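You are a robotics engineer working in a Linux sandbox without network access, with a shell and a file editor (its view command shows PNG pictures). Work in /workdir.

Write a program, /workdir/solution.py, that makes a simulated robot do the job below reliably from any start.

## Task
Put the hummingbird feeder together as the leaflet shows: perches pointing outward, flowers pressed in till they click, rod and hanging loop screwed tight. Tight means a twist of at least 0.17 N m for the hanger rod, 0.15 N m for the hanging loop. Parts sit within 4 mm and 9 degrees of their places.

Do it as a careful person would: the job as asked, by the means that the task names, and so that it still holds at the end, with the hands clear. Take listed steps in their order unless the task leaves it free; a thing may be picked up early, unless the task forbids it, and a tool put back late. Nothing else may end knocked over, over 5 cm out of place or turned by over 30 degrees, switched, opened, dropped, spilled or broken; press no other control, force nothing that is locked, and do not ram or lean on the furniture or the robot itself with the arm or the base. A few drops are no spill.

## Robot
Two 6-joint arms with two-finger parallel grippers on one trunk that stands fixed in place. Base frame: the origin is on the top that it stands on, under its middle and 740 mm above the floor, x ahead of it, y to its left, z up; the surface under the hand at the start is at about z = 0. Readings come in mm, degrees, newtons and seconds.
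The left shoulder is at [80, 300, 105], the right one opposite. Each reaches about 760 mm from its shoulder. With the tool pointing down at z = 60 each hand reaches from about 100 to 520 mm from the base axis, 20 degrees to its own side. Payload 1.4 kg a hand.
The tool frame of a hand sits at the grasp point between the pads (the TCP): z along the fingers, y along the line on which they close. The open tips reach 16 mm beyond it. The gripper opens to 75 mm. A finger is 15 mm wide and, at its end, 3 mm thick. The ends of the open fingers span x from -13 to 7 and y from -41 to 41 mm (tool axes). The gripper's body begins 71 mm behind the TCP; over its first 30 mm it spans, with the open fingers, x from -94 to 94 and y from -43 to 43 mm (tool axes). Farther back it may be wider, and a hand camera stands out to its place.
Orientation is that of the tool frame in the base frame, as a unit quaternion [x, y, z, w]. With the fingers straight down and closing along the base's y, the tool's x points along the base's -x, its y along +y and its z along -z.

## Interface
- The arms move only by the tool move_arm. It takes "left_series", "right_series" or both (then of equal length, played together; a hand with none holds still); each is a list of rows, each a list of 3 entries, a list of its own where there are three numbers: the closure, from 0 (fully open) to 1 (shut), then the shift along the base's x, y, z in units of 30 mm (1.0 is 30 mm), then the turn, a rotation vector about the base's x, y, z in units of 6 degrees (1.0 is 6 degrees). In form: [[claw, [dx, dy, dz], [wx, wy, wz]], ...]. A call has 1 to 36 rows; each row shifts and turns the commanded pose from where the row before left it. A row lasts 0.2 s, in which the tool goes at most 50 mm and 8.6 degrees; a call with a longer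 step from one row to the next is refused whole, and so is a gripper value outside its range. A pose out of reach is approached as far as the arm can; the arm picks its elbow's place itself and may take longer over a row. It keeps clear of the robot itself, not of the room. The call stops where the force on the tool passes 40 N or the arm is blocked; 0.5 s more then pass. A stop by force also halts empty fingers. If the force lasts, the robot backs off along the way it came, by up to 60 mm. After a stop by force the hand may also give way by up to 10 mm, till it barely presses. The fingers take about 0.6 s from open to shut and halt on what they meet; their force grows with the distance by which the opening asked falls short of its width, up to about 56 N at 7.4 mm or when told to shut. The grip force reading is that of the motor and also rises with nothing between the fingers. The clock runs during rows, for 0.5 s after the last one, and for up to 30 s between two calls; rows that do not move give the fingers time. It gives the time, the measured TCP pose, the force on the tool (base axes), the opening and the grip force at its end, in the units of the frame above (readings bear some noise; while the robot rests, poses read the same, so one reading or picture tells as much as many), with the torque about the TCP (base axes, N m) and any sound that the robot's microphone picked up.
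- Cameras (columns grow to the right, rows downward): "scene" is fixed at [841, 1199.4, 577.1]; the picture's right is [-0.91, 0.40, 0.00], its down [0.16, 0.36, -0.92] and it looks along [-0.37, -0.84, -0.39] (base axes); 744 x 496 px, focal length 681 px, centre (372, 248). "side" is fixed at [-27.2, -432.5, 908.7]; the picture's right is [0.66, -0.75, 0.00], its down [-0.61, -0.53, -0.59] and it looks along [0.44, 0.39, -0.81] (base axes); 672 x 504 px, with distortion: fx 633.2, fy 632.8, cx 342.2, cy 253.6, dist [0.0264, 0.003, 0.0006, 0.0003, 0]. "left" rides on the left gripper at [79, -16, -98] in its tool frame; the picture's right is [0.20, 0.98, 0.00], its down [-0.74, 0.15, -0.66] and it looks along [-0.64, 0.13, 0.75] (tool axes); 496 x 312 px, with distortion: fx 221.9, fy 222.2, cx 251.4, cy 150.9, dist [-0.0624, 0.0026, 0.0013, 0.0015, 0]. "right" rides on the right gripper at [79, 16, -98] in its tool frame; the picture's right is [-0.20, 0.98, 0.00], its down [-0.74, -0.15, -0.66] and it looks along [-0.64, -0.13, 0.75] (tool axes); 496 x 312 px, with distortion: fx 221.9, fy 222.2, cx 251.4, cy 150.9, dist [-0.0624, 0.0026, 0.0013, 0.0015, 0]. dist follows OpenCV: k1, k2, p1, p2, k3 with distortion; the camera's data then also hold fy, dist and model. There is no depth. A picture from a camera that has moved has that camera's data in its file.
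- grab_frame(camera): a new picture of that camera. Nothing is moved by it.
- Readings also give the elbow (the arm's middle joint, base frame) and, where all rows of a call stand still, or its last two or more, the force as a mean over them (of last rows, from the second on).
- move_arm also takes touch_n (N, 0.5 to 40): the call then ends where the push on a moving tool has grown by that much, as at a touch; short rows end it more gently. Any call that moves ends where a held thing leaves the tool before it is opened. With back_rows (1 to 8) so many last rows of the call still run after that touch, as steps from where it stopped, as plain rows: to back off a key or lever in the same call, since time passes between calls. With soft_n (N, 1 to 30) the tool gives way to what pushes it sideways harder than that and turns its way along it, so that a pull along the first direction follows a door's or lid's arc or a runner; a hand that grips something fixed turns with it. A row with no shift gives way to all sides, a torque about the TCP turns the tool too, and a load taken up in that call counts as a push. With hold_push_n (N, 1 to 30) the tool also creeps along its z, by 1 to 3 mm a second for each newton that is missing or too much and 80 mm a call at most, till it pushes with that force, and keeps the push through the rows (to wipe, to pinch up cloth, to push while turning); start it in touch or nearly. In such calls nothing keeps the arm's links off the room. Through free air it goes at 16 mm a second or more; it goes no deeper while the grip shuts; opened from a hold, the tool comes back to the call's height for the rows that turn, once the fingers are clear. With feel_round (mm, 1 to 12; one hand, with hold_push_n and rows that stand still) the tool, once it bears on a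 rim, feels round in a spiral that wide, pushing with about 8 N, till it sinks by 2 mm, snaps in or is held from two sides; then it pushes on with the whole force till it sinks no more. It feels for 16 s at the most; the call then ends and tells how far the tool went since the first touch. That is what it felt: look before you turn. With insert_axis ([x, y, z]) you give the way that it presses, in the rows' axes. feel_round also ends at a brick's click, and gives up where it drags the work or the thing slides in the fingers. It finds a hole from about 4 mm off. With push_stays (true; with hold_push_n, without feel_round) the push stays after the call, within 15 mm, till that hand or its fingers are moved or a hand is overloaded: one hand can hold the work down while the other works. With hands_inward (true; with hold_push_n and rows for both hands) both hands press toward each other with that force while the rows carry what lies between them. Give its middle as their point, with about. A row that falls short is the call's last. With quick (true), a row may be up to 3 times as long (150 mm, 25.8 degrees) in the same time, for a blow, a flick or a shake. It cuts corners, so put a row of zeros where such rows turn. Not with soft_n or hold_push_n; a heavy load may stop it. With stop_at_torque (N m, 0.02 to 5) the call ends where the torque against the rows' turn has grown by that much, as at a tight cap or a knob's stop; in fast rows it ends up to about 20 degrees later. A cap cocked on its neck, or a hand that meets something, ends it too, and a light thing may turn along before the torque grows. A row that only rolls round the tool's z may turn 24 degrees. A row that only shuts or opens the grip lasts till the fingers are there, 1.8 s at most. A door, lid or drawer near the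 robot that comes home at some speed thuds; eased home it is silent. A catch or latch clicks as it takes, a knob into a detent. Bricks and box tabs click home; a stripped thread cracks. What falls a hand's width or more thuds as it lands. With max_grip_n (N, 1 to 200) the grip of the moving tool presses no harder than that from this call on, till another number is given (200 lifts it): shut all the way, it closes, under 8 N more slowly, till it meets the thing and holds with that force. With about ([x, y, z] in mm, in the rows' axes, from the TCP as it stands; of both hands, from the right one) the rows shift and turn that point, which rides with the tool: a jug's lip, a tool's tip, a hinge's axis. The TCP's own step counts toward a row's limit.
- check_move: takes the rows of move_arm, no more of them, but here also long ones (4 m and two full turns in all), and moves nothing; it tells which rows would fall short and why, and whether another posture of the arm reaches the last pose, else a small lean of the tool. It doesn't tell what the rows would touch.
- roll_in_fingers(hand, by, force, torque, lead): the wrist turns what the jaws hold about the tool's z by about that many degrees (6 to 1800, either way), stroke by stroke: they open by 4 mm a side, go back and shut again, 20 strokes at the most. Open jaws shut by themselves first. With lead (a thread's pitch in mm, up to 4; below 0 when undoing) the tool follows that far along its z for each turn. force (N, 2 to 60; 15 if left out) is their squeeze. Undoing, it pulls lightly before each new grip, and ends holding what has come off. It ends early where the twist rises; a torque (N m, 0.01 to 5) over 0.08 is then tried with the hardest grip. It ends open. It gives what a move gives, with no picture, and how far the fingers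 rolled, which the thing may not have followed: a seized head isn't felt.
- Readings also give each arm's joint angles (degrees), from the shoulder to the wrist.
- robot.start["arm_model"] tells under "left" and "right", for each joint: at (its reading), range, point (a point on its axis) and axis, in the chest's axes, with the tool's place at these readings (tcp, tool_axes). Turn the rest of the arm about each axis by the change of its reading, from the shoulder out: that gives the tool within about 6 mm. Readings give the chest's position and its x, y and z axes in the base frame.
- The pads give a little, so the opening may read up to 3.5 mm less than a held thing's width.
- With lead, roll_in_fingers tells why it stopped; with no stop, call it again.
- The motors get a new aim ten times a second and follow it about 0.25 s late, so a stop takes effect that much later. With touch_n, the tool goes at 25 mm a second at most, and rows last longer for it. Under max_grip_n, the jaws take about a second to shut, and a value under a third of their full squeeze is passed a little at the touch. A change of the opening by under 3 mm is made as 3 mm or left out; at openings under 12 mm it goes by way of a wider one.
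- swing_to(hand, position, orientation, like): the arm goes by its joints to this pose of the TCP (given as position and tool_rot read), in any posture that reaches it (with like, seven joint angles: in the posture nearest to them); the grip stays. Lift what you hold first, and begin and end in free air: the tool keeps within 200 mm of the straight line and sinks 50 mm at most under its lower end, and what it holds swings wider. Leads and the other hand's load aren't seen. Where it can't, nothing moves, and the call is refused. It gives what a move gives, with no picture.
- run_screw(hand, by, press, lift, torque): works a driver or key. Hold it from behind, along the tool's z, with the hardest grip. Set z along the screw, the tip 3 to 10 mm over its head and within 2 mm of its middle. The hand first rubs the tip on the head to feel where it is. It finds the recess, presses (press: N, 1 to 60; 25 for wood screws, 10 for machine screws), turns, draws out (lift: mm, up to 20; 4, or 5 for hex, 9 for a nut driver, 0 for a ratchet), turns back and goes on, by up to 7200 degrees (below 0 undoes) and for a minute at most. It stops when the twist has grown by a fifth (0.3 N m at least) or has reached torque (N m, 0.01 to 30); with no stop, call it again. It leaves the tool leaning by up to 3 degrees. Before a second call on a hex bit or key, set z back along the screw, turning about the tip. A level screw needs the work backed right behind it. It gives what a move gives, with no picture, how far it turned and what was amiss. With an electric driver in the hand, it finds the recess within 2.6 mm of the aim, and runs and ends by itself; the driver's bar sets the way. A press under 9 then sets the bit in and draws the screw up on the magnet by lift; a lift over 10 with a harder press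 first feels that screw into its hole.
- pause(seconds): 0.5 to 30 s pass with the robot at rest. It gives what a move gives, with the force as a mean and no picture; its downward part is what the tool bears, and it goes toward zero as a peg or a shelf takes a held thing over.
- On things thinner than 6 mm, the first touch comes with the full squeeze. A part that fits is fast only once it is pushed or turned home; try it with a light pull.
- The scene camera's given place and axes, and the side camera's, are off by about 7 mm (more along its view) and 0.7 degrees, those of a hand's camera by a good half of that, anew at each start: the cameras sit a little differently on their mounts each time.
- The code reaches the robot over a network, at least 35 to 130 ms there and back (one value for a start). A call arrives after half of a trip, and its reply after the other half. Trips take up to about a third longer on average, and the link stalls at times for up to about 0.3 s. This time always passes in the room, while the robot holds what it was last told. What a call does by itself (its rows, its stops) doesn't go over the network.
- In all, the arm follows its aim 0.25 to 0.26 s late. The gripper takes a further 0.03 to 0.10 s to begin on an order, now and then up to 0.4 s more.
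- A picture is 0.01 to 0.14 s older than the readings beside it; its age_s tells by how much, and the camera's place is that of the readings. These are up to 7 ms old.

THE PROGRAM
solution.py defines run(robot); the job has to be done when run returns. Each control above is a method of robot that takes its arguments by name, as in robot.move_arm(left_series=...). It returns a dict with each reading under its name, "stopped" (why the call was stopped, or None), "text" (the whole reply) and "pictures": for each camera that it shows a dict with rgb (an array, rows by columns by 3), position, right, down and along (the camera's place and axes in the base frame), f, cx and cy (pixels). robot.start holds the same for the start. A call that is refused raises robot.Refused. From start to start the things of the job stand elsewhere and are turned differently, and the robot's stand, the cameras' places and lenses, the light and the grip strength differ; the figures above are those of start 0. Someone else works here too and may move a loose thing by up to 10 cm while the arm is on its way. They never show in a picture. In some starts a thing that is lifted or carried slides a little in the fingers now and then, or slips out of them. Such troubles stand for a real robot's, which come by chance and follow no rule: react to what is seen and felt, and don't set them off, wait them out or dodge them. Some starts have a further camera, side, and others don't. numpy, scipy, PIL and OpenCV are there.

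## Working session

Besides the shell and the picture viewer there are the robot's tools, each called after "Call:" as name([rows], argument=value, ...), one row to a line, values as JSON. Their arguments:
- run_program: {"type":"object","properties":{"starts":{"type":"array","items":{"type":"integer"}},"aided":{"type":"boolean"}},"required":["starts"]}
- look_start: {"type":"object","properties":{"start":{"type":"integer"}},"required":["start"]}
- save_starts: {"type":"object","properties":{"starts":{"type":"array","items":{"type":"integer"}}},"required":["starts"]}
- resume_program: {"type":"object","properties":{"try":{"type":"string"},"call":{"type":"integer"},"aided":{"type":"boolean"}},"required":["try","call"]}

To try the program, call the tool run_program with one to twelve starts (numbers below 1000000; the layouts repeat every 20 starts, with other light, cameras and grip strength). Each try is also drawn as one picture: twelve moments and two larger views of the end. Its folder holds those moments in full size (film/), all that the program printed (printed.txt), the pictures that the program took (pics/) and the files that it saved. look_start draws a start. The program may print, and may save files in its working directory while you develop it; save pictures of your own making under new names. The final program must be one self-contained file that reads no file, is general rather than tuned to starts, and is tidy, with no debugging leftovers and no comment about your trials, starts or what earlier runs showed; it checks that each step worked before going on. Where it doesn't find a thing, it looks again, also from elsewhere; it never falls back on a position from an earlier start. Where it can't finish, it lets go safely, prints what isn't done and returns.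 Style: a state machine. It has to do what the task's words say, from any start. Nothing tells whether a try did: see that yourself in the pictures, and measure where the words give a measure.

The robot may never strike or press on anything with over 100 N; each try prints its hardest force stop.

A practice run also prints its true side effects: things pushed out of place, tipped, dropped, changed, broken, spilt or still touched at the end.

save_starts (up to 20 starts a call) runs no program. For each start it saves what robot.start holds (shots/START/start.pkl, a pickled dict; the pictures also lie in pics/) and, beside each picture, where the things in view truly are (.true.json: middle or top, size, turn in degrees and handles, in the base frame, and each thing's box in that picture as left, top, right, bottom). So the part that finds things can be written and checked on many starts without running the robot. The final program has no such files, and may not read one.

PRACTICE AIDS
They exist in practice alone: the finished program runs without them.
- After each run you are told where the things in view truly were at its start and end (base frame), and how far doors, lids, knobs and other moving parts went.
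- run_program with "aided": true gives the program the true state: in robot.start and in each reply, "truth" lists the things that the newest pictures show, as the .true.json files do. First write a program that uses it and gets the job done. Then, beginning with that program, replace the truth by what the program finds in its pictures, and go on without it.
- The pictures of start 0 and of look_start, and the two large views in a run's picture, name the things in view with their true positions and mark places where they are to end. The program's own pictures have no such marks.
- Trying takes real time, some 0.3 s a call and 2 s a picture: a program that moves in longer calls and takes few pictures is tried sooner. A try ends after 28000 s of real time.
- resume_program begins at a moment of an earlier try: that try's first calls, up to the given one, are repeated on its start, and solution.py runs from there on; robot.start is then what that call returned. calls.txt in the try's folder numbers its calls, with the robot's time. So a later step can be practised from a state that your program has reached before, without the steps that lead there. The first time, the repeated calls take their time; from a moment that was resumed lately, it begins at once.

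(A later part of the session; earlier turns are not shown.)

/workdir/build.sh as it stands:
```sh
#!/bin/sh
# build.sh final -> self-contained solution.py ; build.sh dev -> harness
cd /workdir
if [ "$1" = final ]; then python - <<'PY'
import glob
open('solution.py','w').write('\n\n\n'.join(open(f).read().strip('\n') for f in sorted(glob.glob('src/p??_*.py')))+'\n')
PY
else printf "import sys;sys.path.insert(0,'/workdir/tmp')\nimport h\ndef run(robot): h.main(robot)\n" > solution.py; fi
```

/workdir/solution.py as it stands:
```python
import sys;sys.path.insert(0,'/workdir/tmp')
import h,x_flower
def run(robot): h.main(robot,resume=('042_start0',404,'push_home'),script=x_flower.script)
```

```bash
cd /workdir && cat src/p60* src/p70*
```

```text
# ---------------------------------------------------------------- calibration
def vantages(world, arm, point, near, far, count=500, room=25.0, steepest=55, seed=0):
    """Postures, drawn at random, from which the hand's camera sees a point between the open fingers."""
    random = np.random.default_rng(seed)
    lean, toward, roll = random.uniform(0, 1, (3, count)) * [[steepest * DEG], [2 * np.pi], [2 * np.pi]]
    tools = spins(2, toward) @ spins(1, lean) @ spins(2, roll) @ pose(DOWNWARD)
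    seen = np.c_[random.uniform(-0.12, 0.12, count), random.uniform(-0.38, -0.25, count), np.ones(count)]
    seen = apply(arm.mount, seen * random.uniform(near, far, (count, 1)))
    tools[:, :3, 3] = point - np.einsum("nij,nj->ni", tools[:, :3, :3], seen)
    eyes = (tools @ arm.mount)[:, :3, 3]
    Q = arm.reach(tools)
    Q = Q[(room_in_joints(Q) > 6) & (np.abs(Q[:, 4]) < 62 * DEG) & (unit(eyes - point)[:, 2] > 0.5)]
    return Q[world.clearance(arm, Q, arm.balls()) >= room] if len(Q) else Q


def finger_shadow(arm):
    """The pixels of a hand's camera that its own open gripper covers, with a margin."""
    view = View(arm.robot.start["pictures"][arm.name], stated_mount(arm.side))
    return view, cv2.dilate(view.silhouette(gripper_mesh(WIDEST)), np.ones((17, 17), np.uint8)) > 0


def lookouts(world, arm, spots, count, seed=0):
    """High postures from which the hand's camera gets several good looks at each of some spots."""
    random = np.random.default_rng(seed)
    Q = random.uniform(np.array([-75, -40, 25, 20, -70, -112]) * DEG, np.array([75, 60, 120, 82, 70, 112]) * DEG, (12000, 6))
    cameras = arm.tools(Q) @ arm.mount
    Q = Q[(cameras[:, 2, 2] < -0.72) & (np.abs(cameras[:, 2, 3] - 340) < 110) & (room_in_joints(Q) > 5)][:500]
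    Q = Q[world.clearance(arm, Q, arm.balls()) >= 35]
    view, shadow = finger_shadow(arm)
    quality = []
    for camera in arm.tools(Q) @ arm.mount:
        P = apply(inv(camera), spots)
        pixels, sight = view.pixels(P), spots - camera[:3, 3]
        seen = view.inside(pixels, 18) & (P[:, 2] > 0.6 * np.linalg.norm(P, axis=1))
        seen[seen] = ~shadow[tuple(pixels[seen, ::-1].astype(int).T)]
        quality.append(seen * np.minimum(330 / np.linalg.norm(P, axis=1), 1) ** 2 * np.clip(-2.5 * unit(sight)[:, 2] - 0.8, 0, 1))
    chosen, wanted = [], np.ones(len(spots))
    while len(chosen) < min(count, len(Q)):
        apart = np.min([np.linalg.norm(Q - q, axis=1) for q in chosen] + [np.ones(len(Q))], 0)
        best = int(np.argmax(quality @ wanted * apart))
        chosen.append(Q[best])
        wanted = wanted * (1 - 0.7 * quality[best])
    return tour(arm.q, chosen)


def tour(start, postures):
    """Postures in a handy order."""
    order, left = [start], list(postures)
    while left:
        order.append(left.pop(int(np.abs((np.array(left) - order[-1]) * LEVERS).sum(1).argmin())))
    return order[1:]


def varied(Q, start, count):
    """Some of the postures, far apart from each other, in a handy order."""
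    weights, chosen = np.array([1, 1, 1, 1.5, 1.5, 0.6]), [Q[np.linalg.norm(Q - Q.mean(0), axis=1).argmin()]]
    while len(chosen) < min(count, len(Q)):
        chosen.append(Q[np.linalg.norm((Q[:, None] - chosen) * weights, axis=2).min(1).argmax()])
    return tour(start, chosen)


def handy(arm, Q, point, count):
    """Some of the postures that see a point from different sides and are quickly reached one after the other."""
    sight, chosen, taken = unit((arm.tools(Q) @ arm.mount)[:, :3, 3] - point), [arm.q], np.zeros(len(Q))
    while len(chosen) <= min(count, len(Q)):
        best = int(np.argmin(np.abs((Q - chosen[-1]) * LEVERS).sum(1) + 600 * (1 - sight[:, 2]) + taken))
        chosen.append(Q[best])
        taken = taken + 2000 * np.exp(-(1 - sight @ sight[best]) / 0.08)
    return chosen[1:]


def whitener(info, shift_mm, turn_deg):
    """Scales a pose's misfit by its uncertainty, with a floor for what the models leave out."""
    return np.linalg.cholesky(np.linalg.inv(np.linalg.inv(info) + np.linalg.inv(spread(shift_mm, turn_deg)))).T


def fit_fingers(arm, views):
    """Where an arm's own open fingers lie in its pictures, in the frame of the stated camera mount."""
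    mount, mesh = stated_mount(arm.side), finger_mesh(WIDEST, BLACK)
    own = [copy.copy(view) for view in views if view.arm is arm and view.opening > WIDEST - 0.5][-6:]
    for view in own:
        view.T, view.blockers = mount, jaw_base_mesh(WIDEST).at(inv(mount))
    return fit(own, mesh, np.eye(4), spread(4, 0.35), reach=16, centre=mount[:3, 3])


class Sighting:
    """A level-standing thing as fitted in one view, in the frame of that view's camera."""

    def __init__(self, view, thing, found):
        self.arm, self.bent, self.thing = view.arm, view.bent, thing
        self.T = inv(view.T) @ found.T
        self.scale = whitener(found.info, 0.4, 0.12) @ np.kron(np.eye(2), view.T[:3, :3])


CALIBRATION_SPREAD = np.r_[4, 4, 4, np.array([0.3, 0.3, 0.3, 0.7, 0.5, 0.5, 2.5, 2.5, 2.5, 0.3, 0.6]) * DEG, 4, 4, 4]


def arm_model(side, x):
    """Base, joint offsets and camera mount for parameters in units of their usual spread."""
    mount_shift, mount_turn, offsets, lean, tcp_shift = np.split(x * CALIBRATION_SPREAD, [3, 6, 12, 14])
    R, q = rx(lean[0]) @ ry(lean[1] - 0.8 * DEG), np.array([0, 25, 76, 79, 0, 0]) * DEG
    base = pose(R, forward(side, q)[:3, 3] + tcp_shift - R @ forward(side, q + offsets)[:3, 3])
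    return base, offsets, shift(*mount_shift) @ stated_mount(side) @ pose(rotation(mount_turn))


def calibrate(arms, sightings, fingers):
    """Sets the arms' models and the things' poses so that all sightings agree. Returns each one's misfit."""
    things = list(dict.fromkeys(s.thing for s in sightings))
    size = len(CALIBRATION_SPREAD)
    order = [k for arm in arms for k, s in enumerate(sightings) if s.arm is arm]

    def placed(x):
        return {thing: pose(rz(turn * DEG + heading(thing.T[:3, 0])), (thing.T[0, 3] + dx, thing.T[1, 3] + dy, 0))
                for thing, (dx, dy, turn) in zip(things, x[size * len(arms):].reshape(-1, 3))}

    def misfits(x):
        poses, seen, own = placed(x), [], []
        for arm, values in zip(arms, np.split(x[:size * len(arms)], len(arms))):
            base, offsets, mount = arm_model(arm.side, values)
            mine = [s for s in sightings if s.arm is arm]
            cameras = base @ link_frames(arm.side, np.array([s.bent for s in mine]) + offsets)[-1] @ mount
            expected, found = np.linalg.inv(cameras) @ [poses[s.thing] for s in mine], np.array([s.T for s in mine])
            shifts = [((a - b) @ np.r_[s.thing.kind.centre, 1])[:3] for a, b, s in zip(expected, found, mine)]
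            turns = rotvec(expected[:, :3, :3] @ found[:, :3, :3].transpose(0, 2, 1))
            seen += [s.scale @ miss for s, miss in zip(mine, np.c_[shifts, turns])]
            stated = stated_mount(arm.side)
            own.append(whitener(fingers[arm].info, 0.4, 0.25) @ difference(stated @ inv(mount), fingers[arm].T, stated[:3, 3]))
        return np.array(seen + own)

    x = np.zeros(size * len(arms) + 3 * len(things))
    weights = np.r_[np.ones(size * len(arms)), np.full(3 * len(things), 0.02)]
    for tolerance in (30, 2.5):
        x = least_squares(lambda x: np.r_[misfits(x).ravel(), x * weights], x, loss="cauchy", f_scale=tolerance, ftol=1e-4, max_nfev=25).x
    result = np.linalg.norm(misfits(x), axis=1)[np.argsort(order)]
    for thing, T in placed(x).items():
        thing.T = T
    for arm, values in zip(arms, np.split(x[:size * len(arms)], len(arms))):
        arm.base, arm.offsets, arm.mount = arm_model(arm.side, values)
    return result


# ---------------------------------------------------------------- finding things
SPACING = 4.0
TABLE = np.stack(np.meshgrid(np.arange(40, 720, SPACING), np.arange(-720, 720, SPACING), indexing="ij"), -1)


def on_table(z, cells=TABLE):
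    return np.concatenate([cells, np.full(cells.shape[:-1] + (1,), float(z))], -1)


def agreement(views, images, points):
    """What the views, on average, show at some points; low where hardly any of them sees the point."""
    total, weight = np.zeros(points.shape[:-1]), 0.15
    for view, image in zip(views, images):
        P = apply(inv(view.T), points.reshape(-1, 3))
        distance = np.linalg.norm(P, axis=1)
        pixels = view.pixels(P).reshape(points.shape[:-1] + (2,))
        seen = ((P[:, 2] > 0.55 * distance) * np.minimum(350 / distance, 1) ** 2).reshape(total.shape)
        seen = seen * view.inside(pixels) * sample(view.clear, pixels)
        total, weight = total + seen * sample(image, pixels), weight + seen
    return total / weight


def around(spot, radius):
    return np.linalg.norm(TABLE - spot[:2], axis=-1) < radius


def peaks(level, apart, least, most=12):
    """The cells of a map of the table that stand out, the highest first."""
    level, found = level.copy(), []
    while len(found) < most and level.max() > least:
        cell = np.unravel_index(level.argmax(), level.shape)
        found.append(cell)
        level[around(TABLE[cell], apart)] = 0
    return found


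def smooth(image, sigma):
    return cv2.GaussianBlur(image, (0, 0), sigma)


def credit(found):
    return found.score * min(found.seen / 250, 1)


def sight_basin(view, mesh, T, turns=(0,)):
    """The basin, with what is on it, as one view has it, when the view's own pose may be some degrees off."""
    if not view.inside(view.project(apply(T, BASIN.centre)), 25)[0]:
        return Fit(T)
    T = best_shift(view, mesh, T, 42)
    return max((fit([view], mesh, T @ pose(rz(turn * DEG)), spread(25, 8), reach=16, most=400) for turn in turns), key=credit)


def levelled(T):
    return pose(rz(heading(T[:3, 0])), (*T[:2, 3], 0))


def find_basin(views, mesh, facing=0.0):
    """The pose of the basin, turned by at most an eighth from a heading; None if it isn't seen."""
    colour = RED if RED in mesh.material else GREEN
    level = smooth(agreement(views, [view.chance(colour) for view in views], on_table(30)), 30 / SPACING)
    for cell in peaks(level, 120, 0.15, 4):
        T = pose(rz(facing), (*TABLE[cell], 0))
        found = max([Fit(T)] + [sight_basin(view, mesh, T, range(-45, 45, 15)) for view in best_views(views, apply(T, BASIN.centre), 3)], key=credit)
        if credit(found) > 0.6:
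            return levelled(found.T)
    return None


def edge_probes(start, end, inward):
    """Points (x, y, z, weight) along both sides of an edge; those on the thing count for it, the others against."""
    line = np.linspace(start, end, int(norm(np.subtract(end, start)) / 12) + 1)
    return np.vstack([np.c_[line + k * np.array(inward), np.full(len(line), np.sign(k))] for k in (-14, -6, 6, 14)])


def rim_probes(kind):
    x, y, z = kind.mesh.V.max(0)
    return np.vstack([edge_probes((s * x, -y, z), (s * x, y, z), (-s, 0, 0)) for s in (1, -1)]
                     + [edge_probes((-x, s * y, z), (x, s * y, z), (0, -s, 0)) for s in (1, -1)])


FURNISHINGS = [(TRAY, rim_probes(TRAY), range(-90, 90, 3)), (BOARD, rim_probes(BOARD), range(-90, 90, 3)),
               (LEAFLET, np.vstack([edge_probes((0, -210, 2), (0, 210, 2), (1, 0, 0))]
                                   + [edge_probes((0.7 * z - 12, s * 210, z), (0.7 * z + 12, s * 210, z), (0, -s, 0))
                                      for s in (1, -1) for z in (20, 45, 70)]), range(-45, 45, 2))]


def find_furnishing(views, kind, probes, turns):
    """Slides the probes of a large thing over the table; returns the best pose and how well it suits."""
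    images = [view.news(kind.material) for view in views]
    levels = {z: agreement(views, images, on_table(z)) for z in set(probes[:, 2])}
    best, half = (0.0, None), int(kind.size / SPACING) + 6
    for turn in turns:
        cells = np.round((probes[:, :3] @ rz(turn * DEG).T)[:, :2] / SPACING).astype(int) + half
        score = 0
        for z, level in levels.items():
            kernel, rows = np.zeros((2 * half + 1,) * 2), probes[:, 2] == z
            np.add.at(kernel, tuple(cells[rows].T), probes[rows, 3])
            score = score + cv2.filter2D(level, -1, kernel * 2 / len(probes), borderType=cv2.BORDER_CONSTANT)
        if score.max() > best[0]:
            best = score.max(), pose(rz(turn * DEG), (*TABLE[np.unravel_index(score.argmax(), score.shape)], 0))
    return best


def spread_directions(count):
    k = np.arange(count)
    return (spins(2, k * 2.39996) @ spins(1, np.arccos(1 - 2 * k / k[-1])))[:, :3, 2]


def attitudes(kind):
    """Groups of ways in which a part may be turned: any way at all, and then round each of its rests."""
    turns, tilts = spins(2, np.arange(0, 360, 18) * DEG), np.array([pose(align(UP, axis)) for axis in spread_directions(150)])
    return [(tilts[:, None] @ turns[:kind.repeat // 18 if kind.repeat > 90 else 1]).reshape(-1, 4, 4)] + [
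        turns[:20 if abs(up[2]) < 0.9999 or kind.repeat > 90 else 1] @ pose(align(up, UP)) for up in kind.rests]


def surface_points(mesh, count):
    """Points spread evenly over a mesh, a little way under its surface."""
    random = np.random.default_rng(0)
    corners = mesh.V[mesh.F]
    area = np.linalg.norm(np.cross(corners[:, 1] - corners[:, 0], corners[:, 2] - corners[:, 0]), axis=1)
    faces = random.choice(len(area), 20 * count, p=area / area.sum())
    points = (random.dirichlet(np.ones(3), len(faces))[:, :, None] * corners[faces]).sum(1) - mesh.N[faces]
    chosen, away = [], np.full(len(points), np.inf)
    while len(chosen) < count:
        chosen.append(points[away.argmax()])
        away = np.minimum(away, np.linalg.norm(points - chosen[-1], axis=1))
    return np.array(chosen)


def best_views(views, point, count):
    """Some good views of a point, from different directions."""
    worth, sight = np.array([view.worth(point) for view in views]), unit([view.T[:3, 3] - point for view in views])
    chosen = []
    while len(chosen) < count and worth.max() > 0.1:
        k = int(worth.argmax())
        chosen.append(views[k])
        worth *= 1 - 0.5 * np.exp(-(1 - sight @ sight[k]) / 0.05)
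        worth[k] = 0
    return chosen


def coverage(views, gains, mesh):
    """The area (square mm) of its own colour that a mesh covers, less that of other colours, as the views have it."""
    middle = mesh.V.mean(0)
    return np.mean([cv2.sumElems(gain * view.silhouette(mesh))[0] * (apply(inv(view.T), middle)[2] / view.focal[0]) ** 2
                    for view, gain in zip(views, gains)])


def likely_poses(views, kind, spot):
    """For each group of attitudes, poses near a spot in which a part lies within what the views show of its colour."""
    voxel, slack = kind.size / 12, 7
    side, height = np.arange(-13 - slack, 14 + slack) * voxel, np.arange(26 + int(40 / voxel) + 1) * voxel
    grid = np.stack(np.meshgrid(spot[0] + side, spot[1] + side, height, indexing="ij"), -1)
    volume = agreement(views, [smooth(view.news(kind.material), 0.8) for view in views], grid.reshape(len(side), -1, 3))
    volume, strides = volume.astype(np.float32).ravel(), np.array([len(side) * len(height), len(height), 1])
    groups = attitudes(kind)
    poses = np.vstack(groups)
    poses[:, :2, 3] = -(poses[:, :2, :3] @ kind.centre)
    poses[:, 2, 3] = -(poses[:, 2, :3] @ kind.mesh.V.T).min(1)
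    points = surface_points(kind.mesh, 40) @ poses[:, :3, :3].transpose(0, 2, 1) + poses[:, None, :3, 3]
    cells = np.round(points / voxel + (13 + slack, 13 + slack, 0)).astype(int) @ strides
    steps = np.array(list(itertools.product(range(-slack, slack + 1), range(-slack, slack + 1), {round(z / voxel) for z in (0, 6, 12, 22, 40)})))
    scores = np.array([volume[cells + step @ strides].mean(1) - 0.04 * (step[2] > 0) for step in steps])
    poses[:, :3, 3] += steps[scores.argmax(0)] * voxel + (*spot[:2], 0)
    ends = np.cumsum([len(group) for group in groups])
    return [group[np.argsort(-score)[:100]] for group, score in zip(np.split(poses, ends[:-1]), np.split(scores.max(0), ends[:-1]))]


def distinct(kind, poses, count):
    """The first few of some poses that differ clearly in how the part lies."""
    chosen = []
    for T in poses:
        if all((gap(T, other)[1] if kind.repeat > 90 else angle_between(T[:3, 2], other[:3, 2]) / DEG) > 28 for other in chosen):
            chosen.append(T)
        if len(chosen) == count:
            break
    return chosen


def other_turns(kind, T):
    """A pose with others about the part's axis, close enough together for its holes or petals to be matched."""
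    half = kind.repeat // 2 if kind.repeat <= 90 else 0
    return [T @ pose(rz(turn * DEG)) for turn in range(-half, max(half, 1), min(18, int(460 / kind.size)))]


def settled(kind, T):
    """A part that seems nearly upright, or nearly on the table, is taken to be quite so."""
    axis = T[:3, 2] * np.sign(T[2, 2])
    T = turned(T, align(axis, UP), apply(T, kind.centre)) if axis[2] > 0.98 else T
    lowest = apply(T, kind.mesh.V)[:, 2].min()
    return moved(T, -lowest * UP) if lowest < 3.5 else T


def locate(views, kind, spot, others):
    """Fits a part near a spot on the table, however it lies."""
    views = best_views(views, np.r_[spot[:2], 12], 6)
    if len(views) < 2:
        return Fit(None)
    groups, views = likely_poses(views, kind, spot), views[:4]
    gains = [(view.chance(kind.material) - 0.4) / 0.6 * view.clear * (1 - view.known) for view in views]
    poses = [T for group in groups for T in distinct(kind, sorted(group, key=lambda T: -coverage(views, gains, kind.mesh.at(T))),
                                                      4 if group is groups[0] else 2)]
    fits = [fit(views, kind.mesh, T, spread(6, 12), others, reach=4, most=160) for T in poses]
    most = max([coverage(views, gains, kind.mesh.at(found.T)) for found in fits] + [1])

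    def merit(found):
        mesh = kind.mesh.at(found.T)
        sunk, afloat = max(-mesh.V[:, 2].min() - 2, 0), max(mesh.V[:, 2].min() - 2, 0)
        rest = 0.1 * sunk + min(0.05 * afloat, 0.3 if others is None else 0.1) + 0.1 * (kind.repeat <= 90 and found.T[2, 2] < -0.5)
        return found.score + 2 * found.detail + coverage(views, gains, mesh) / most - rest

    found = max(fits, key=merit)
    found = max([found] + [fit(views, kind.mesh, T, spread(4, 10), others, reach=4, most=160) for T in other_turns(kind, found.T)], key=merit)
    return found if coverage(views, gains, kind.mesh.at(found.T)) > 0 else Fit(None)


def colour_map(views, kind):
    """How much the views agree, at each cell of the table, on a small thing of a part's colour that is not yet accounted for."""
    images = [smooth(view.news(kind.material), 1.0) for view in views]
    level = np.max([agreement(views, images, on_table(z)) for z in (5, 16, 28, 42, 54)], 0) ** 2
    level = smooth(level, (20 if kind is COVER else 5) / SPACING) - smooth(level, 1.5 * kind.size / SPACING)
    return level * (distance_to(STAND, on_table(5).reshape(-1, 3)) > 2).reshape(level.shape)


def find_parts(world, views, kind, count, within=True):
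    """Adds up to so many parts of a kind from the cells within the search; returns the spots that need a closer look."""
    level, doubtful = colour_map(views, kind) * within, []
    while count and len(doubtful) < 4 and level.max() > 0.03:
        spot = TABLE[np.unravel_index(level.argmax(), level.shape)]
        found = locate(views, kind, spot, world.meshes_near(spot, kind.size + 20))
        within = within & ~around(spot, 0.7 * kind.size)
        if found.score > 0.66:
            world.add(kind, settled(kind, found.T), views)
            count -= 1
            level = colour_map(views, kind) if count else level
        else:
            doubtful.append((found.score + level.max(), spot))
        level = level * within
    return [spot for _, spot in sorted(doubtful, key=lambda pair: -pair[0])]


def better(found, rivals, margin=0.08):
    """A fit, unless one of some others is clearly better."""
    best = max(rivals, key=lambda rival: rival.score, default=found)
    return best if best.score > found.score + margin else found


def true_turn(views, kind, found, info, others):
    """Tries the cover at other turns, since only its small holes tell how it is turned."""
    turns = other_turns(kind, found.T) if kind is COVER and found.score < 0.9 else ()
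    return better(found, [fit(views, kind.mesh, T, info, others, reach=4) for T in turns], 0.05)


def refit(views, thing, others):
    """Fits a part that should lie about where it did, nearly as high and as tilted."""
    kind, tolerance = thing.kind, spread((8, 8, 1.2), (2.5, 2.5, 8))
    found = fit(views, kind.mesh, best_shift(views[0], kind.mesh, thing.T, 14, others), tolerance, others, prior=thing.T)
    return true_turn(views, kind, found, tolerance, others)


def fit_held(view, move, others=None):
    """Fits the thing in an arm's fingers; it may have slid, or swung round the line on which they close."""
    kind, grip, tool = move.thing.kind, move.grip, move.arm.pose
    prior = tool @ grip.squared(move.tool, move.arm.hold)
    tolerance, pivot = grip.play(prior, tool[:3, 1]), np.array(grip.spot, float)
    found = true_turn([view], kind, fit([view], kind.mesh, tool @ move.arm.hold, tolerance, others, prior=prior, centre=pivot), tolerance, others)
    for swings in ((0,), (-15, 15), (-35, 35)):
        guesses = [turned(prior, rotation(tool[:3, 1] * swing * DEG), apply(prior, pivot)) for swing in swings if found.score < 0.7]
        found = better(found, [fit([view], kind.mesh, best_shift(view, kind.mesh, T, 16, others), tolerance / 3, others, prior=T, centre=pivot)
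                               for T in guesses])
    return found


def vagueness(view, point):
    """The covariance of a point that one view has placed: it tells directions far better than distances."""
    sight = unit(point - view.T[:3, 3])
    return 0.35 ** 2 * np.eye(3) + 2.5 ** 2 * np.outer(sight, sight)


def origin_doubt(view, mesh, T, others):
    """The covariance that a fit in a view would leave for a mesh's origin."""
    outline = Outline(view, mesh, T, others, 80)
    outline.keep(outline.border())
    J = pixel_jacobian(view, T, outline, T[:3, 3])[1]
    return np.linalg.inv(spread(3, 3) + J.T @ J * outline.spacing / 12)[:3, :3]


def watching_posture(world, arm, seed):
    """A posture from which an arm's camera best sees what the other hand's camera leaves in doubt about its load."""
    holder = world.other(arm)
    T, mesh, view = holder.pose @ holder.hold, holder.load.kind.mesh, finger_shadow(arm)[0]
    view.T = holder.pose @ holder.mount
    own = np.linalg.inv(vagueness(view, T[:3, 3]))
    others = world.meshes_near(T[:3, 3], 80, [holder.load]) + gripper_mesh(holder.width).at(holder.pose)

    def doubt(q):
        view.T = arm.tools(q)[0] @ arm.mount
        theirs = vagueness(view, T[:3, 3]) + origin_doubt(view, mesh, T, others)
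        return np.diag(np.linalg.inv(own + np.linalg.inv(theirs))) @ (1, 1, 0.2) + 0.001 * norm(T[:3, 3] - view.T[:3, 3])

    return min(vantages(world, arm, T[:3, 3], 170, 280, 5000, 30, 80, seed)[:80], key=doubt, default=None)
```

```bash
cd /workdir && cat src/p75* src/p80*; sed -n 296,316p src/p90*
```

```text
# ---------------------------------------------------------------- the feeder as the leaflet shows it
class Thread:
    """How a screwed part is turned: how high and deep the pads hold it, how wide it is there, and how far it goes down.

    Once home it is drawn up by draw degrees or to a twist (N m), while the hand presses the feeder down (N)."""

    def __init__(self, height, depth, width, opening, squeeze, travel, draw, twist, press):
        self.height, self.depth, self.width, self.opening = height, depth, width, opening
        self.squeeze, self.travel, self.draw, self.twist, self.press = squeeze, travel, draw, twist, press


class Step:
    """A kind of part, its seats on what carries it, and the turn (degrees) after which it fits there again.

    It meets its socket touch mm above the seat, and could bump into something for lead mm above that."""

    def __init__(self, kind, carrier, seats, turn, touch, lead=0.0, thread=None):
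        self.kind, self.carrier, self.seats, self.touch, self.lead, self.thread = kind, carrier, seats, touch, lead, thread
        self.turns = spins(2, np.arange(0, 360, turn) * DEG)
        self.rise = touch + lead + 18


STEPS = [Step(PERCH, BASIN, [T @ shift(SOCKET_R, 0, 9) for T in QUARTERS], 360, 16.9),
         Step(COVER, BASIN, [shift(z=RIM_Z)], 90, 17.5, 15.7),
         Step(FLOWER, COVER, [T @ shift(PORT_R, 0, -4.7) for T in QUARTERS], 15, 10.6),
         Step(ROD, BASIN, [shift(z=59.7)], 15, 8.3, thread=Thread(63.5, 9, 24.2, 40, 40, 6.0, 30, 0.5, 10)),
         Step(MOAT, BASIN, [shift(z=128.8)], 15, 32.0),
         Step(LOOP, BASIN, [shift(z=152.6)], 15, 8.2, thread=Thread(196, 3, 5.1, 46, 10, 3.2, 65, 0.36, 14))]


class Feeder:
    """The basin and the parts that are on it so far."""

    def __init__(self, world, basin):
        self.world, self.basin = world, basin
        basin.place = np.eye(4)

    @property
    def T(self):
        return self.basin.T

    def parts(self, kind=None):
        return [thing for thing in self.world.things if thing.place is not None and kind in (None, thing.kind)]

    def loose(self, kind):
        return [thing for thing in self.world.all(kind) if thing.place is None]

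    def mesh(self, but=()):
        return union([thing.kind.mesh.at(thing.place) for thing in self.parts() if thing not in but])

    def move_to(self, T):
        for thing in self.parts():
            thing.T = T @ thing.place

    def attach(self, thing, place):
        thing.place, thing.T = place, self.T @ place

    def free_seats(self, step):
        """The seats of a step that are still empty, in the frame of what carries them."""
        carrier = self.parts(step.carrier)[0]
        return [seat for seat in step.seats if all(gap(carrier.place @ seat, thing.place)[0] > 20 for thing in self.parts(step.kind))]

    def seats(self, step):
        """All poses in which a part may go on in a step, in the frame of what carries it."""
        return np.vstack([seat @ step.turns for seat in self.free_seats(step)])

    def goals(self, step):
        return self.parts(step.carrier)[0].T @ self.seats(step)

    def slack(self, step):
        """The parts of a step that are on, but have yet to be clicked in or screwed tight."""
        return [thing for thing in self.parts(step.kind) if (step.thread or step.kind is FLOWER) and not thing.tight]

    def steps_left(self):
        return [step for step in STEPS if len(self.parts(step.kind)) < len(step.seats) or self.slack(step)]

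    def sight(self, views, others=None, doubt=4.0):
        """Corrects the feeder's pose by some views; tells whether they bear it out."""
        mesh, prior = self.mesh(), levelled(self.T)
        info = spread((doubt, doubt, 1), (0.5, 0.5, doubt / 2))
        found = fit(views, mesh, self.T, info, others, prior=prior, centre=BASIN.centre, most=400)
        if found.score < 0.6 and found.seen > 60:
            again = fit(views, mesh, best_shift(views[0], mesh, self.T, 24, others), info / 9, others, 16, prior, BASIN.centre, 400)
            found = again if again.score > found.score + 0.1 else found
        if found.score > 0.45:
            self.move_to(found.T)
        return found.score > 0.45 or found.seen < 60

    def sight_cover(self, views, others):
        """The cover has a little play on its post, which shifts the flowers' holes."""
        cover = self.parts(COVER)[0]
        riders = [cover] + self.parts(FLOWER)
        mesh = union([thing.kind.mesh.at(inv(cover.T) @ thing.T) for thing in riders])
        found = fit(views, mesh, cover.T, spread((0.5, 0.5, 0.1), (0.05, 0.05, 2)), self.mesh(riders).at(self.T) + others, 4, most=500)
        turn = pose(rz(heading((inv(cover.T) @ found.T)[:3, 0])))
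        for thing in riders:
            self.attach(thing, turn @ thing.place)


# ---------------------------------------------------------------- choosing how to hold and where to put
def jaws_at(depth):
    """The tool's pose in the frame of the spot that its pads hold, so deep beyond the TCP."""
    return shift(1 + 0.4 * (9 - depth), 0, -depth)


class Grip:
    """All ways to hold a part at one spot across some directions about an axis, as tool poses in the part's frame."""

    def __init__(self, kind, spot, across, width, depth=9.0, squeeze=25, lean=180, price=0.0, axis=UP):
        self.spot, self.width, self.squeeze, self.price = spot, width, squeeze, price
        self.axis, self.flat = axis, len(across) <= 4
        pitches = spins(1, np.arange(-lean, lean + 0.1, 7.5) * DEG)
        tools = np.vstack([pose(align(UP, axis) @ rz(a * DEG) @ DOWNWARD, spot) @ pitches @ jaws_at(depth) for a in across])
        balls = carry(tools, hand_balls(0, width + 5))
        self.tools = tools[(distance_to(kind.solids, balls[..., :3].reshape(-1, 3)).reshape(len(tools), -1) - balls[..., 3]).min(1) > 0.5]

    def squared(self, tool, hold):
        """A hold as the pads enforce it: the part is square to them and midway between them."""
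        across = tool[:3, 1] if self.flat else np.cross(np.cross(self.axis, hold[1, :3]), self.axis)
        spot = apply(hold, self.spot)
        return shift(y=-spot[1]) @ turned(hold, align(hold[:3, :3] @ across, Y_AXIS), spot)

    def play(self, T, closing):
        """How far a held part at pose T may be off: it can slide along the pads and swing round the line on which they close."""
        axis = T[:3, :3] @ self.axis
        return spread((2.5, 0.6, 2.5), (0.7, 8, 0.7) if self.flat else (3, 8, 1.5), np.c_[axis, closing, np.cross(axis, closing)])


ALL_ROUND = range(0, 360, 15)
FIRM_GRIPS = {BASIN: [Grip(BASIN, (0, 0, 42), (0, 90, 180, 270), 14, squeeze=45, lean=30)],
              PERCH: [Grip(PERCH, (0, 0, 24), (0, 180), 13.3, squeeze=30), Grip(PERCH, (14.2, 0, 25.9), (90, 270), 41.4, 7, price=2)],
              COVER: [Grip(COVER, (0, 0, 14), ALL_ROUND, 33.5, squeeze=45, lean=45)],
              FLOWER: [Grip(FLOWER, (0, 0, 16.6), ALL_ROUND, 30, 11.5, 50)],
              ROD: [Grip(ROD, (0, 0, 85), ALL_ROUND, 5.5, 7, 40, lean=37.5), Grip(ROD, (0, 0, 8), ALL_ROUND, 24.2, squeeze=50, price=2)],
              MOAT: [Grip(MOAT, (0, 0, 11), ALL_ROUND, 49.4, squeeze=45)],
              LOOP: [Grip(LOOP, (0, 0, 7), ALL_ROUND, 19.7, squeeze=40)]}
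# Grips that do for laying a part down elsewhere, but not for putting it in.
LOOSE_GRIPS = {PERCH: [Grip(PERCH, (32, y, 25.9), range(0, 360, 30), 5.7, price=4, axis=Y_AXIS * np.sign(y)) for y in (-14, 14)],
               FLOWER: [Grip(FLOWER, (0, 0, 6), ALL_ROUND, 8, 11, price=1)],
               MOAT: [Grip(MOAT, (0, 23.2, 13), (0, 180), 3, lean=30, price=6)],
               LOOP: [Grip(LOOP, (0, 0, 32.4), ALL_ROUND, 32.4, 11, 40, price=4, axis=Y_AXIS)]
               + [Grip(LOOP, (0, 0, 32.4) + ry(a * DEG) @ (0, 0, 13.65), (a, a + 180), 5.1, 11, 40, price=5, axis=Y_AXIS) for a in (-90, -45, 45, 90)]}
LIFT, SLACK = 35.0, 12.0   # how high a thing is lifted straight up; how much wider than it the jaws open
BASIN_WEIGHT = 11.0


def reach_cost(arm, tools, width, rise):
    """How awkward it is for an arm to come straight down to each of some tool poses; infinite where it can't."""
    cost, balls = np.full(tools.shape[:-2], np.inf), hand_balls(arm.side, width)
    fair = tools[..., 2, 2] < -0.15
    fair[fair] = np.concatenate([(some[:, :3] @ balls[:, :3].T - balls[:, 3]).min(1) + some[:, 3] > 0.3
                                 for some in np.array_split(tools[..., 2, :][fair], fair.sum() // 2000 + 1)])
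    tools = tools[fair]
    room = np.minimum(room_in_joints(arm.reach(tools)), room_in_joints(arm.reach(shift(z=rise) @ tools)))
    cost[fair] = np.where(room > 3, 4 * np.exp(-np.maximum(room, 0) / 8) + (np.arccos(-tools[:, 2, 2].clip(-1, 1)) / (40 * DEG)) ** 2, np.inf)
    return cost


def crowding(world, arm, tools, width, rise, skip=()):
    """How near an arm comes to things on the way down to each of some tool poses, as a cost."""
    if not len(tools):
        return np.zeros(0)
    room = [world.clearance(arm, arm.reach(shift(z=z) @ tools), hand_balls(arm.side, width), skip, False, 12) for z in (0, 4, 12, 22, rise)]
    return np.where(np.min(room, 0) > 0.3, 5 * np.exp(-np.maximum(np.min(room[1:], 0), 0) / 2.5), np.inf)


def fits(opening, width):
    """Whether the opening of shut fingers suits a width; the pads give a little."""
    return max(width - 5, width / 2) < opening < width + 3.5


def taking_costs(world, arm, thing, grip, tools, below=np.inf):
    """The cost of taking a thing with each of some tool poses in its frame; those above a limit are left infinite."""
    costs = reach_cost(arm, thing.T @ tools, grip.width + SLACK, LIFT) + grip.price
    costs[costs >= below] = np.inf
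    costs[costs < below] += crowding(world, arm, thing.T @ tools[costs < below], grip.width + SLACK, LIFT)
    return costs


def cheapest_end(world, arm, thing, tools, prices, grip, rise):
    """The least cost of setting a thing down with the tool at one of some poses, each with its price, and that pose's index."""
    cost = reach_cost(arm, tools, grip.width + 8, rise) + prices
    order, best = np.argsort(cost)[:min(900, int(np.isfinite(cost).sum()))], (np.inf, None)
    for first in range(0, len(order), 100):
        batch = order[first:first + 100]
        if cost[batch[0]] > best[0] - 0.5:
            break
        total = cost[batch] + crowding(world, arm, tools[batch], grip.width + 8, rise, [thing])
        best = min(best, (total.min(), batch[total.argmin()]), key=lambda pair: pair[0])
    return best


class Move:
    """An arm takes a thing with its tool at a pose in the thing's frame, and brings it to a goal."""

    def __init__(self, cost=np.inf, arm=None, thing=None, grip=None, tool=None, goal=None):
        self.cost, self.arm, self.thing, self.grip, self.tool, self.goal = cost, arm, thing, grip, tool, goal
        self.mounts = False   # whether the goal is the part's seat


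def handiest(moves):
    return min(moves, key=lambda move: move.cost, default=Move())


def plan_move(world, thing, goals, prices=None, rise=LIFT, firm=True):
    """The handiest move of a thing to one of some goals, each with its price."""
    best, prices = Move(), np.zeros(len(goals)) if prices is None else prices
    order = np.argsort(prices)
    for arm, grip in itertools.product(world.arms, FIRM_GRIPS[thing.kind] + ([] if firm else LOOSE_GRIPS.get(thing.kind, []))):
        taking = taking_costs(world, arm, thing, grip, grip.tools, best.cost)
        tools, taking = grip.tools[taking < best.cost], taking[taking < best.cost]
        for some in np.array_split(order, len(goals) * len(tools) // 60000 + 1):
            if len(tools) and len(some) and prices[some[0]] + taking.min() < best.cost - 0.5:
                cost, k = cheapest_end(world, arm, thing, (goals[some, None] @ tools).reshape(-1, 4, 4), (prices[some, None] + taking).ravel(), grip, rise)
                if cost < best.cost:
                    best = Move(cost, arm, thing, grip, tools[k % len(tools)], goals[some[k // len(tools)]])
    return best


def basin_sites(world, basin, own):
    """Poses for the basin that both arms reach well and that leave room all round, with their prices."""
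    grid = np.array(list(itertools.product(np.arange(190, 440, 10), np.arange(-150, 151, 10))), float)
    sites = np.vstack([basin.T[None]] + [[pose(rz(heading(basin.T[:3, 0]) + turn * DEG), (x, y, 0)) for x, y in grid] for turn in range(-45, 45, 15)])
    perch = [(x, y, 0) for x, y in ((82, 10), (82, -10), (98, 18), (98, -18), (120, 0), (120, 22), (120, -22))]
    points = np.vstack([circle(r, 0, r // 3) for r in (12, 32, 52, 72)] + [apply(T, perch) for T in QUARTERS])
    points = points @ sites[:, :3, :3].transpose(0, 2, 1) + sites[:, None, :3, 3]
    room = sample(world.room(on_table(10), own).astype(np.float32), ((points[..., :2] - TABLE[0, 0]) / SPACING)[..., ::-1]).min(1)
    prices = np.where(room > 6, 8 * np.exp(-np.maximum(room, 0) / 12), np.inf) + np.linalg.norm(sites[:, :2, 3] - basin.T[:2, 3], axis=1) / 400
    prices += (np.maximum(260 - sites[:, 0, 3], 0) / 40) ** 2
    for arm in world.arms:
        prices += (np.maximum(np.linalg.norm(sites[:, :2, 3] - arm.foot, axis=1) - 370, 0) / 35) ** 2
    prices[1:] += 1.5
    best = np.argsort(prices)[:30]
    return sites[best], prices[best]


def free_spots(world, thing):
    """Clear places on the table, not far from a thing: some that are handy for either arm, and one for both."""
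    room = world.room(on_table(8), [thing]) - thing.kind.size
    clear = (room > 8) * (np.abs(TABLE[..., 1]) < 380) * (TABLE[..., 0] > 140) * (TABLE[..., 0] < 540)
    price = 6 * np.exp(-np.maximum(room, 0) / 25) + np.linalg.norm(TABLE - thing.centre[:2], axis=-1) / 250
    left, right = (((np.linalg.norm(TABLE - arm.foot, axis=-1) - 300) / 110) ** 2 for arm in world.arms)
    cells = [cell for far, count in ((left, 2), (right, 2), (2 * np.maximum(left, right), 1))
             for cell in peaks(clear / (1 + price + far), 90, 0, count)]
    return np.array([TABLE[cell] for cell in cells]).reshape(-1, 2)


def laid(kind, turns, spots, height):
    """Poses of a part that is turned in some ways, with its lowest point at a height over some spots."""
    poses = turns.copy()
    poses[..., :2, 3] = -(poses[..., :2, :3] @ kind.centre)
    poses[..., 2, 3] = height - (poses[..., 2, :3] @ kind.mesh.V.T).min(-1)
    return np.array([shift(*spot) @ poses for spot in spots])


def lying(ups):
    """Turns about the vertical of a part that has each of some of its directions pointing up."""
    return (spins(2, np.arange(0, 360, 30) * DEG) @ np.array([pose(align(up, UP)) for up in ups])[:, None]).reshape(-1, 4, 4)


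def onward_costs(world, thing, poses, goals, rise):
    """For poses in which a part might lie, the cost of the handiest move from there to a goal."""
    shape, poses = poses.shape[:-2], poses.reshape(-1, 4, 4)
    best = np.full(len(poses), np.inf)
    for arm, grip in itertools.product(world.arms, FIRM_GRIPS[thing.kind]):
        ends = goals[:, None] @ grip.tools
        cost = reach_cost(arm, ends, grip.width + 8, rise)
        ends, cost = ends[cost.argmin(0), np.arange(len(grip.tools))], cost.min(0) + grip.price
        cost[cost < np.inf] += crowding(world, arm, ends[cost < np.inf], grip.width + 8, rise, [thing])
        cost = cost + reach_cost(arm, poses[:, None] @ grip.tools, grip.width + SLACK, LIFT)
        takes, cost = poses @ grip.tools[cost.argmin(1)], cost.min(1)
        cost[cost < np.inf] += crowding(world, arm, takes[cost < np.inf], grip.width + SLACK, LIFT, [thing])
        best = np.minimum(best, cost)
    return best.reshape(shape)


def handy_layouts(world, thing, goals, rise):
    """Ways to lay a part down so that it settles where one move takes it to a goal, with their prices."""
    kind, spots = thing.kind, free_spots(world, thing)
    rests = lying(kind.ups(kind.rests[:kind.handy]))
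    tips = np.array([(0, 0, 0)] + [tip for angle in (10, 20) for tip in circle(angle * DEG, 0, 6)])
    poses = laid(kind, np.array([pose(rotation(tip)) @ rests for tip in tips]), spots, 1.5)
    settled = laid(kind, spins(2, np.array([-10, 10]) * DEG)[:, None] @ rests, spots, 0)
    prices = onward_costs(world, thing, settled, goals, rise).sum(1, keepdims=True) + np.linalg.norm(tips, axis=1)[:, None] / (8 * DEG)
    return poses[prices < np.inf], prices[prices < np.inf]


def turned_layouts(world, thing):
    """Ways to lay a part down that are priced by how far they leave it from its handiest rest."""
    kind, now = thing.kind, thing.T[2, :3]
    best = max(kind.ups(kind.rests[:1]), key=lambda up: up @ now)
    ups = np.vstack([now, best, spread_directions(300)])
    poses = laid(kind, lying(ups[(ups @ best >= now @ best - 1e-6) & (ups @ now > -0.35)]), free_spots(world, thing), 1.5).reshape(-1, 4, 4)
    return poses, 20 + np.arccos(np.clip(poses[:, 2, :3] @ best, -1, 1)) / (6 * DEG)


def or_dropped(poses, prices):
    """Adds the same poses a little higher up, for when the fingers reach below the part."""
    return np.vstack([poses, shift(z=7) @ poses]), np.r_[prices, prices + 1.5]


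class Stroke:
    """Tool poses, 5 degrees apart and clockwise, through which an arm can turn a thing that stands on the feeder's axis."""

    def __init__(self, arm, headings, tool):
        self.arm, self.first, self.last, self.tool = arm, headings[0], headings[0] - 5 * DEG * (len(headings) - 1), tool

    def at(self, spot, headings):
        return shift(*spot) @ spins(2, np.atleast_1d(headings)) @ self.tool

    def start(self, facing):
        """Where to take hold of a flat thing that has this heading: in line with it, or as near as may be."""
        return self.first if facing is None else min(self.last + (facing - self.last - 0.3) % np.pi + 0.3, self.first)

    def now(self):
        """The heading at which the hand stands."""
        middle = (self.first + self.last) / 2
        return middle + wrap(heading((self.arm.pose @ inv(self.tool))[:3, 0]) - middle)

    def room(self, facing):
        """How far the hand can turn a thing that it takes in line."""
        room = self.first - self.last if facing is None else (facing - self.last) % np.pi
        return room if room <= self.first - self.last else 0.0


def plan_strokes(world, spot, depth, width):
    strokes, headings = [], np.arange(180, -180, -5) * DEG
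    for arm, lean in itertools.product(world.arms, (17, 22, 30, 40, 50, -20, -30, -40, -50)):
        tool = pose(ry(lean * DEG) @ DOWNWARD) @ jaws_at(depth)
        tools = shift(*spot) @ spins(2, headings) @ tool
        fair = np.min([room_in_joints(arm.reach(shift(z=z) @ tools)) for z in (4, -7)], 0) > 4
        if fair.any():
            fair[fair] = world.clearance(arm, arm.reach(tools[fair]), hand_balls(arm.side, width), other=False, far=12) > 1
            for first in np.flatnonzero(fair & ~np.roll(fair, 1)):
                strokes.append(Stroke(arm, np.roll(headings, -first)[:np.roll(fair, -first).argmin()], tool))
    return strokes


            self.sited, self.astray = True, not self.feeder.sight(self.close_looks(thing.centre, 2, arm))
        else:
            self.setbacks += 1
            self.lose(thing, thing.centre)
        return self.decide

    # ------------------------------------------------------------ putting together
    def goal(self, above=0.0):
        return moved(self.feeder.parts(self.step.carrier)[0].T @ self.seat, above * UP)

    def height(self, arm):
        """How far the part in a hand is above its seat."""
        return (arm.pose @ arm.hold - self.goal())[2, 3]

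    def measure(self, arm, doubt):
        """One picture tells both how the part is held and where its socket is, so the arm's own errors drop out."""
        view = self.world.look(arm)
        load = arm.load.kind.mesh.at(arm.pose @ arm.hold)
        if not self.feeder.sight([view], load, doubt):
            self.lose(self.feeder.basin, self.feeder.basin.centre)
            raise Trouble("the feeder is not where it was")
```

```bash
cd /workdir && ./build.sh dev && cat solution.py && python -c "
import sys;sys.path.insert(0,'/workdir/tmp')
import h;print('ok')" && free -m && du -sh runs && df -h . | tail -1
```

```text
import sys;sys.path.insert(0,'/workdir/tmp')
import h
def run(robot): h.main(robot)
ok
               total        used        free      shared  buff/cache   available
Mem:            3984         392        3492          13         323        3592
Swap:              0           0           0
2.3G	runs
/dev/vda        252G  3.8G   78G   5% /
```

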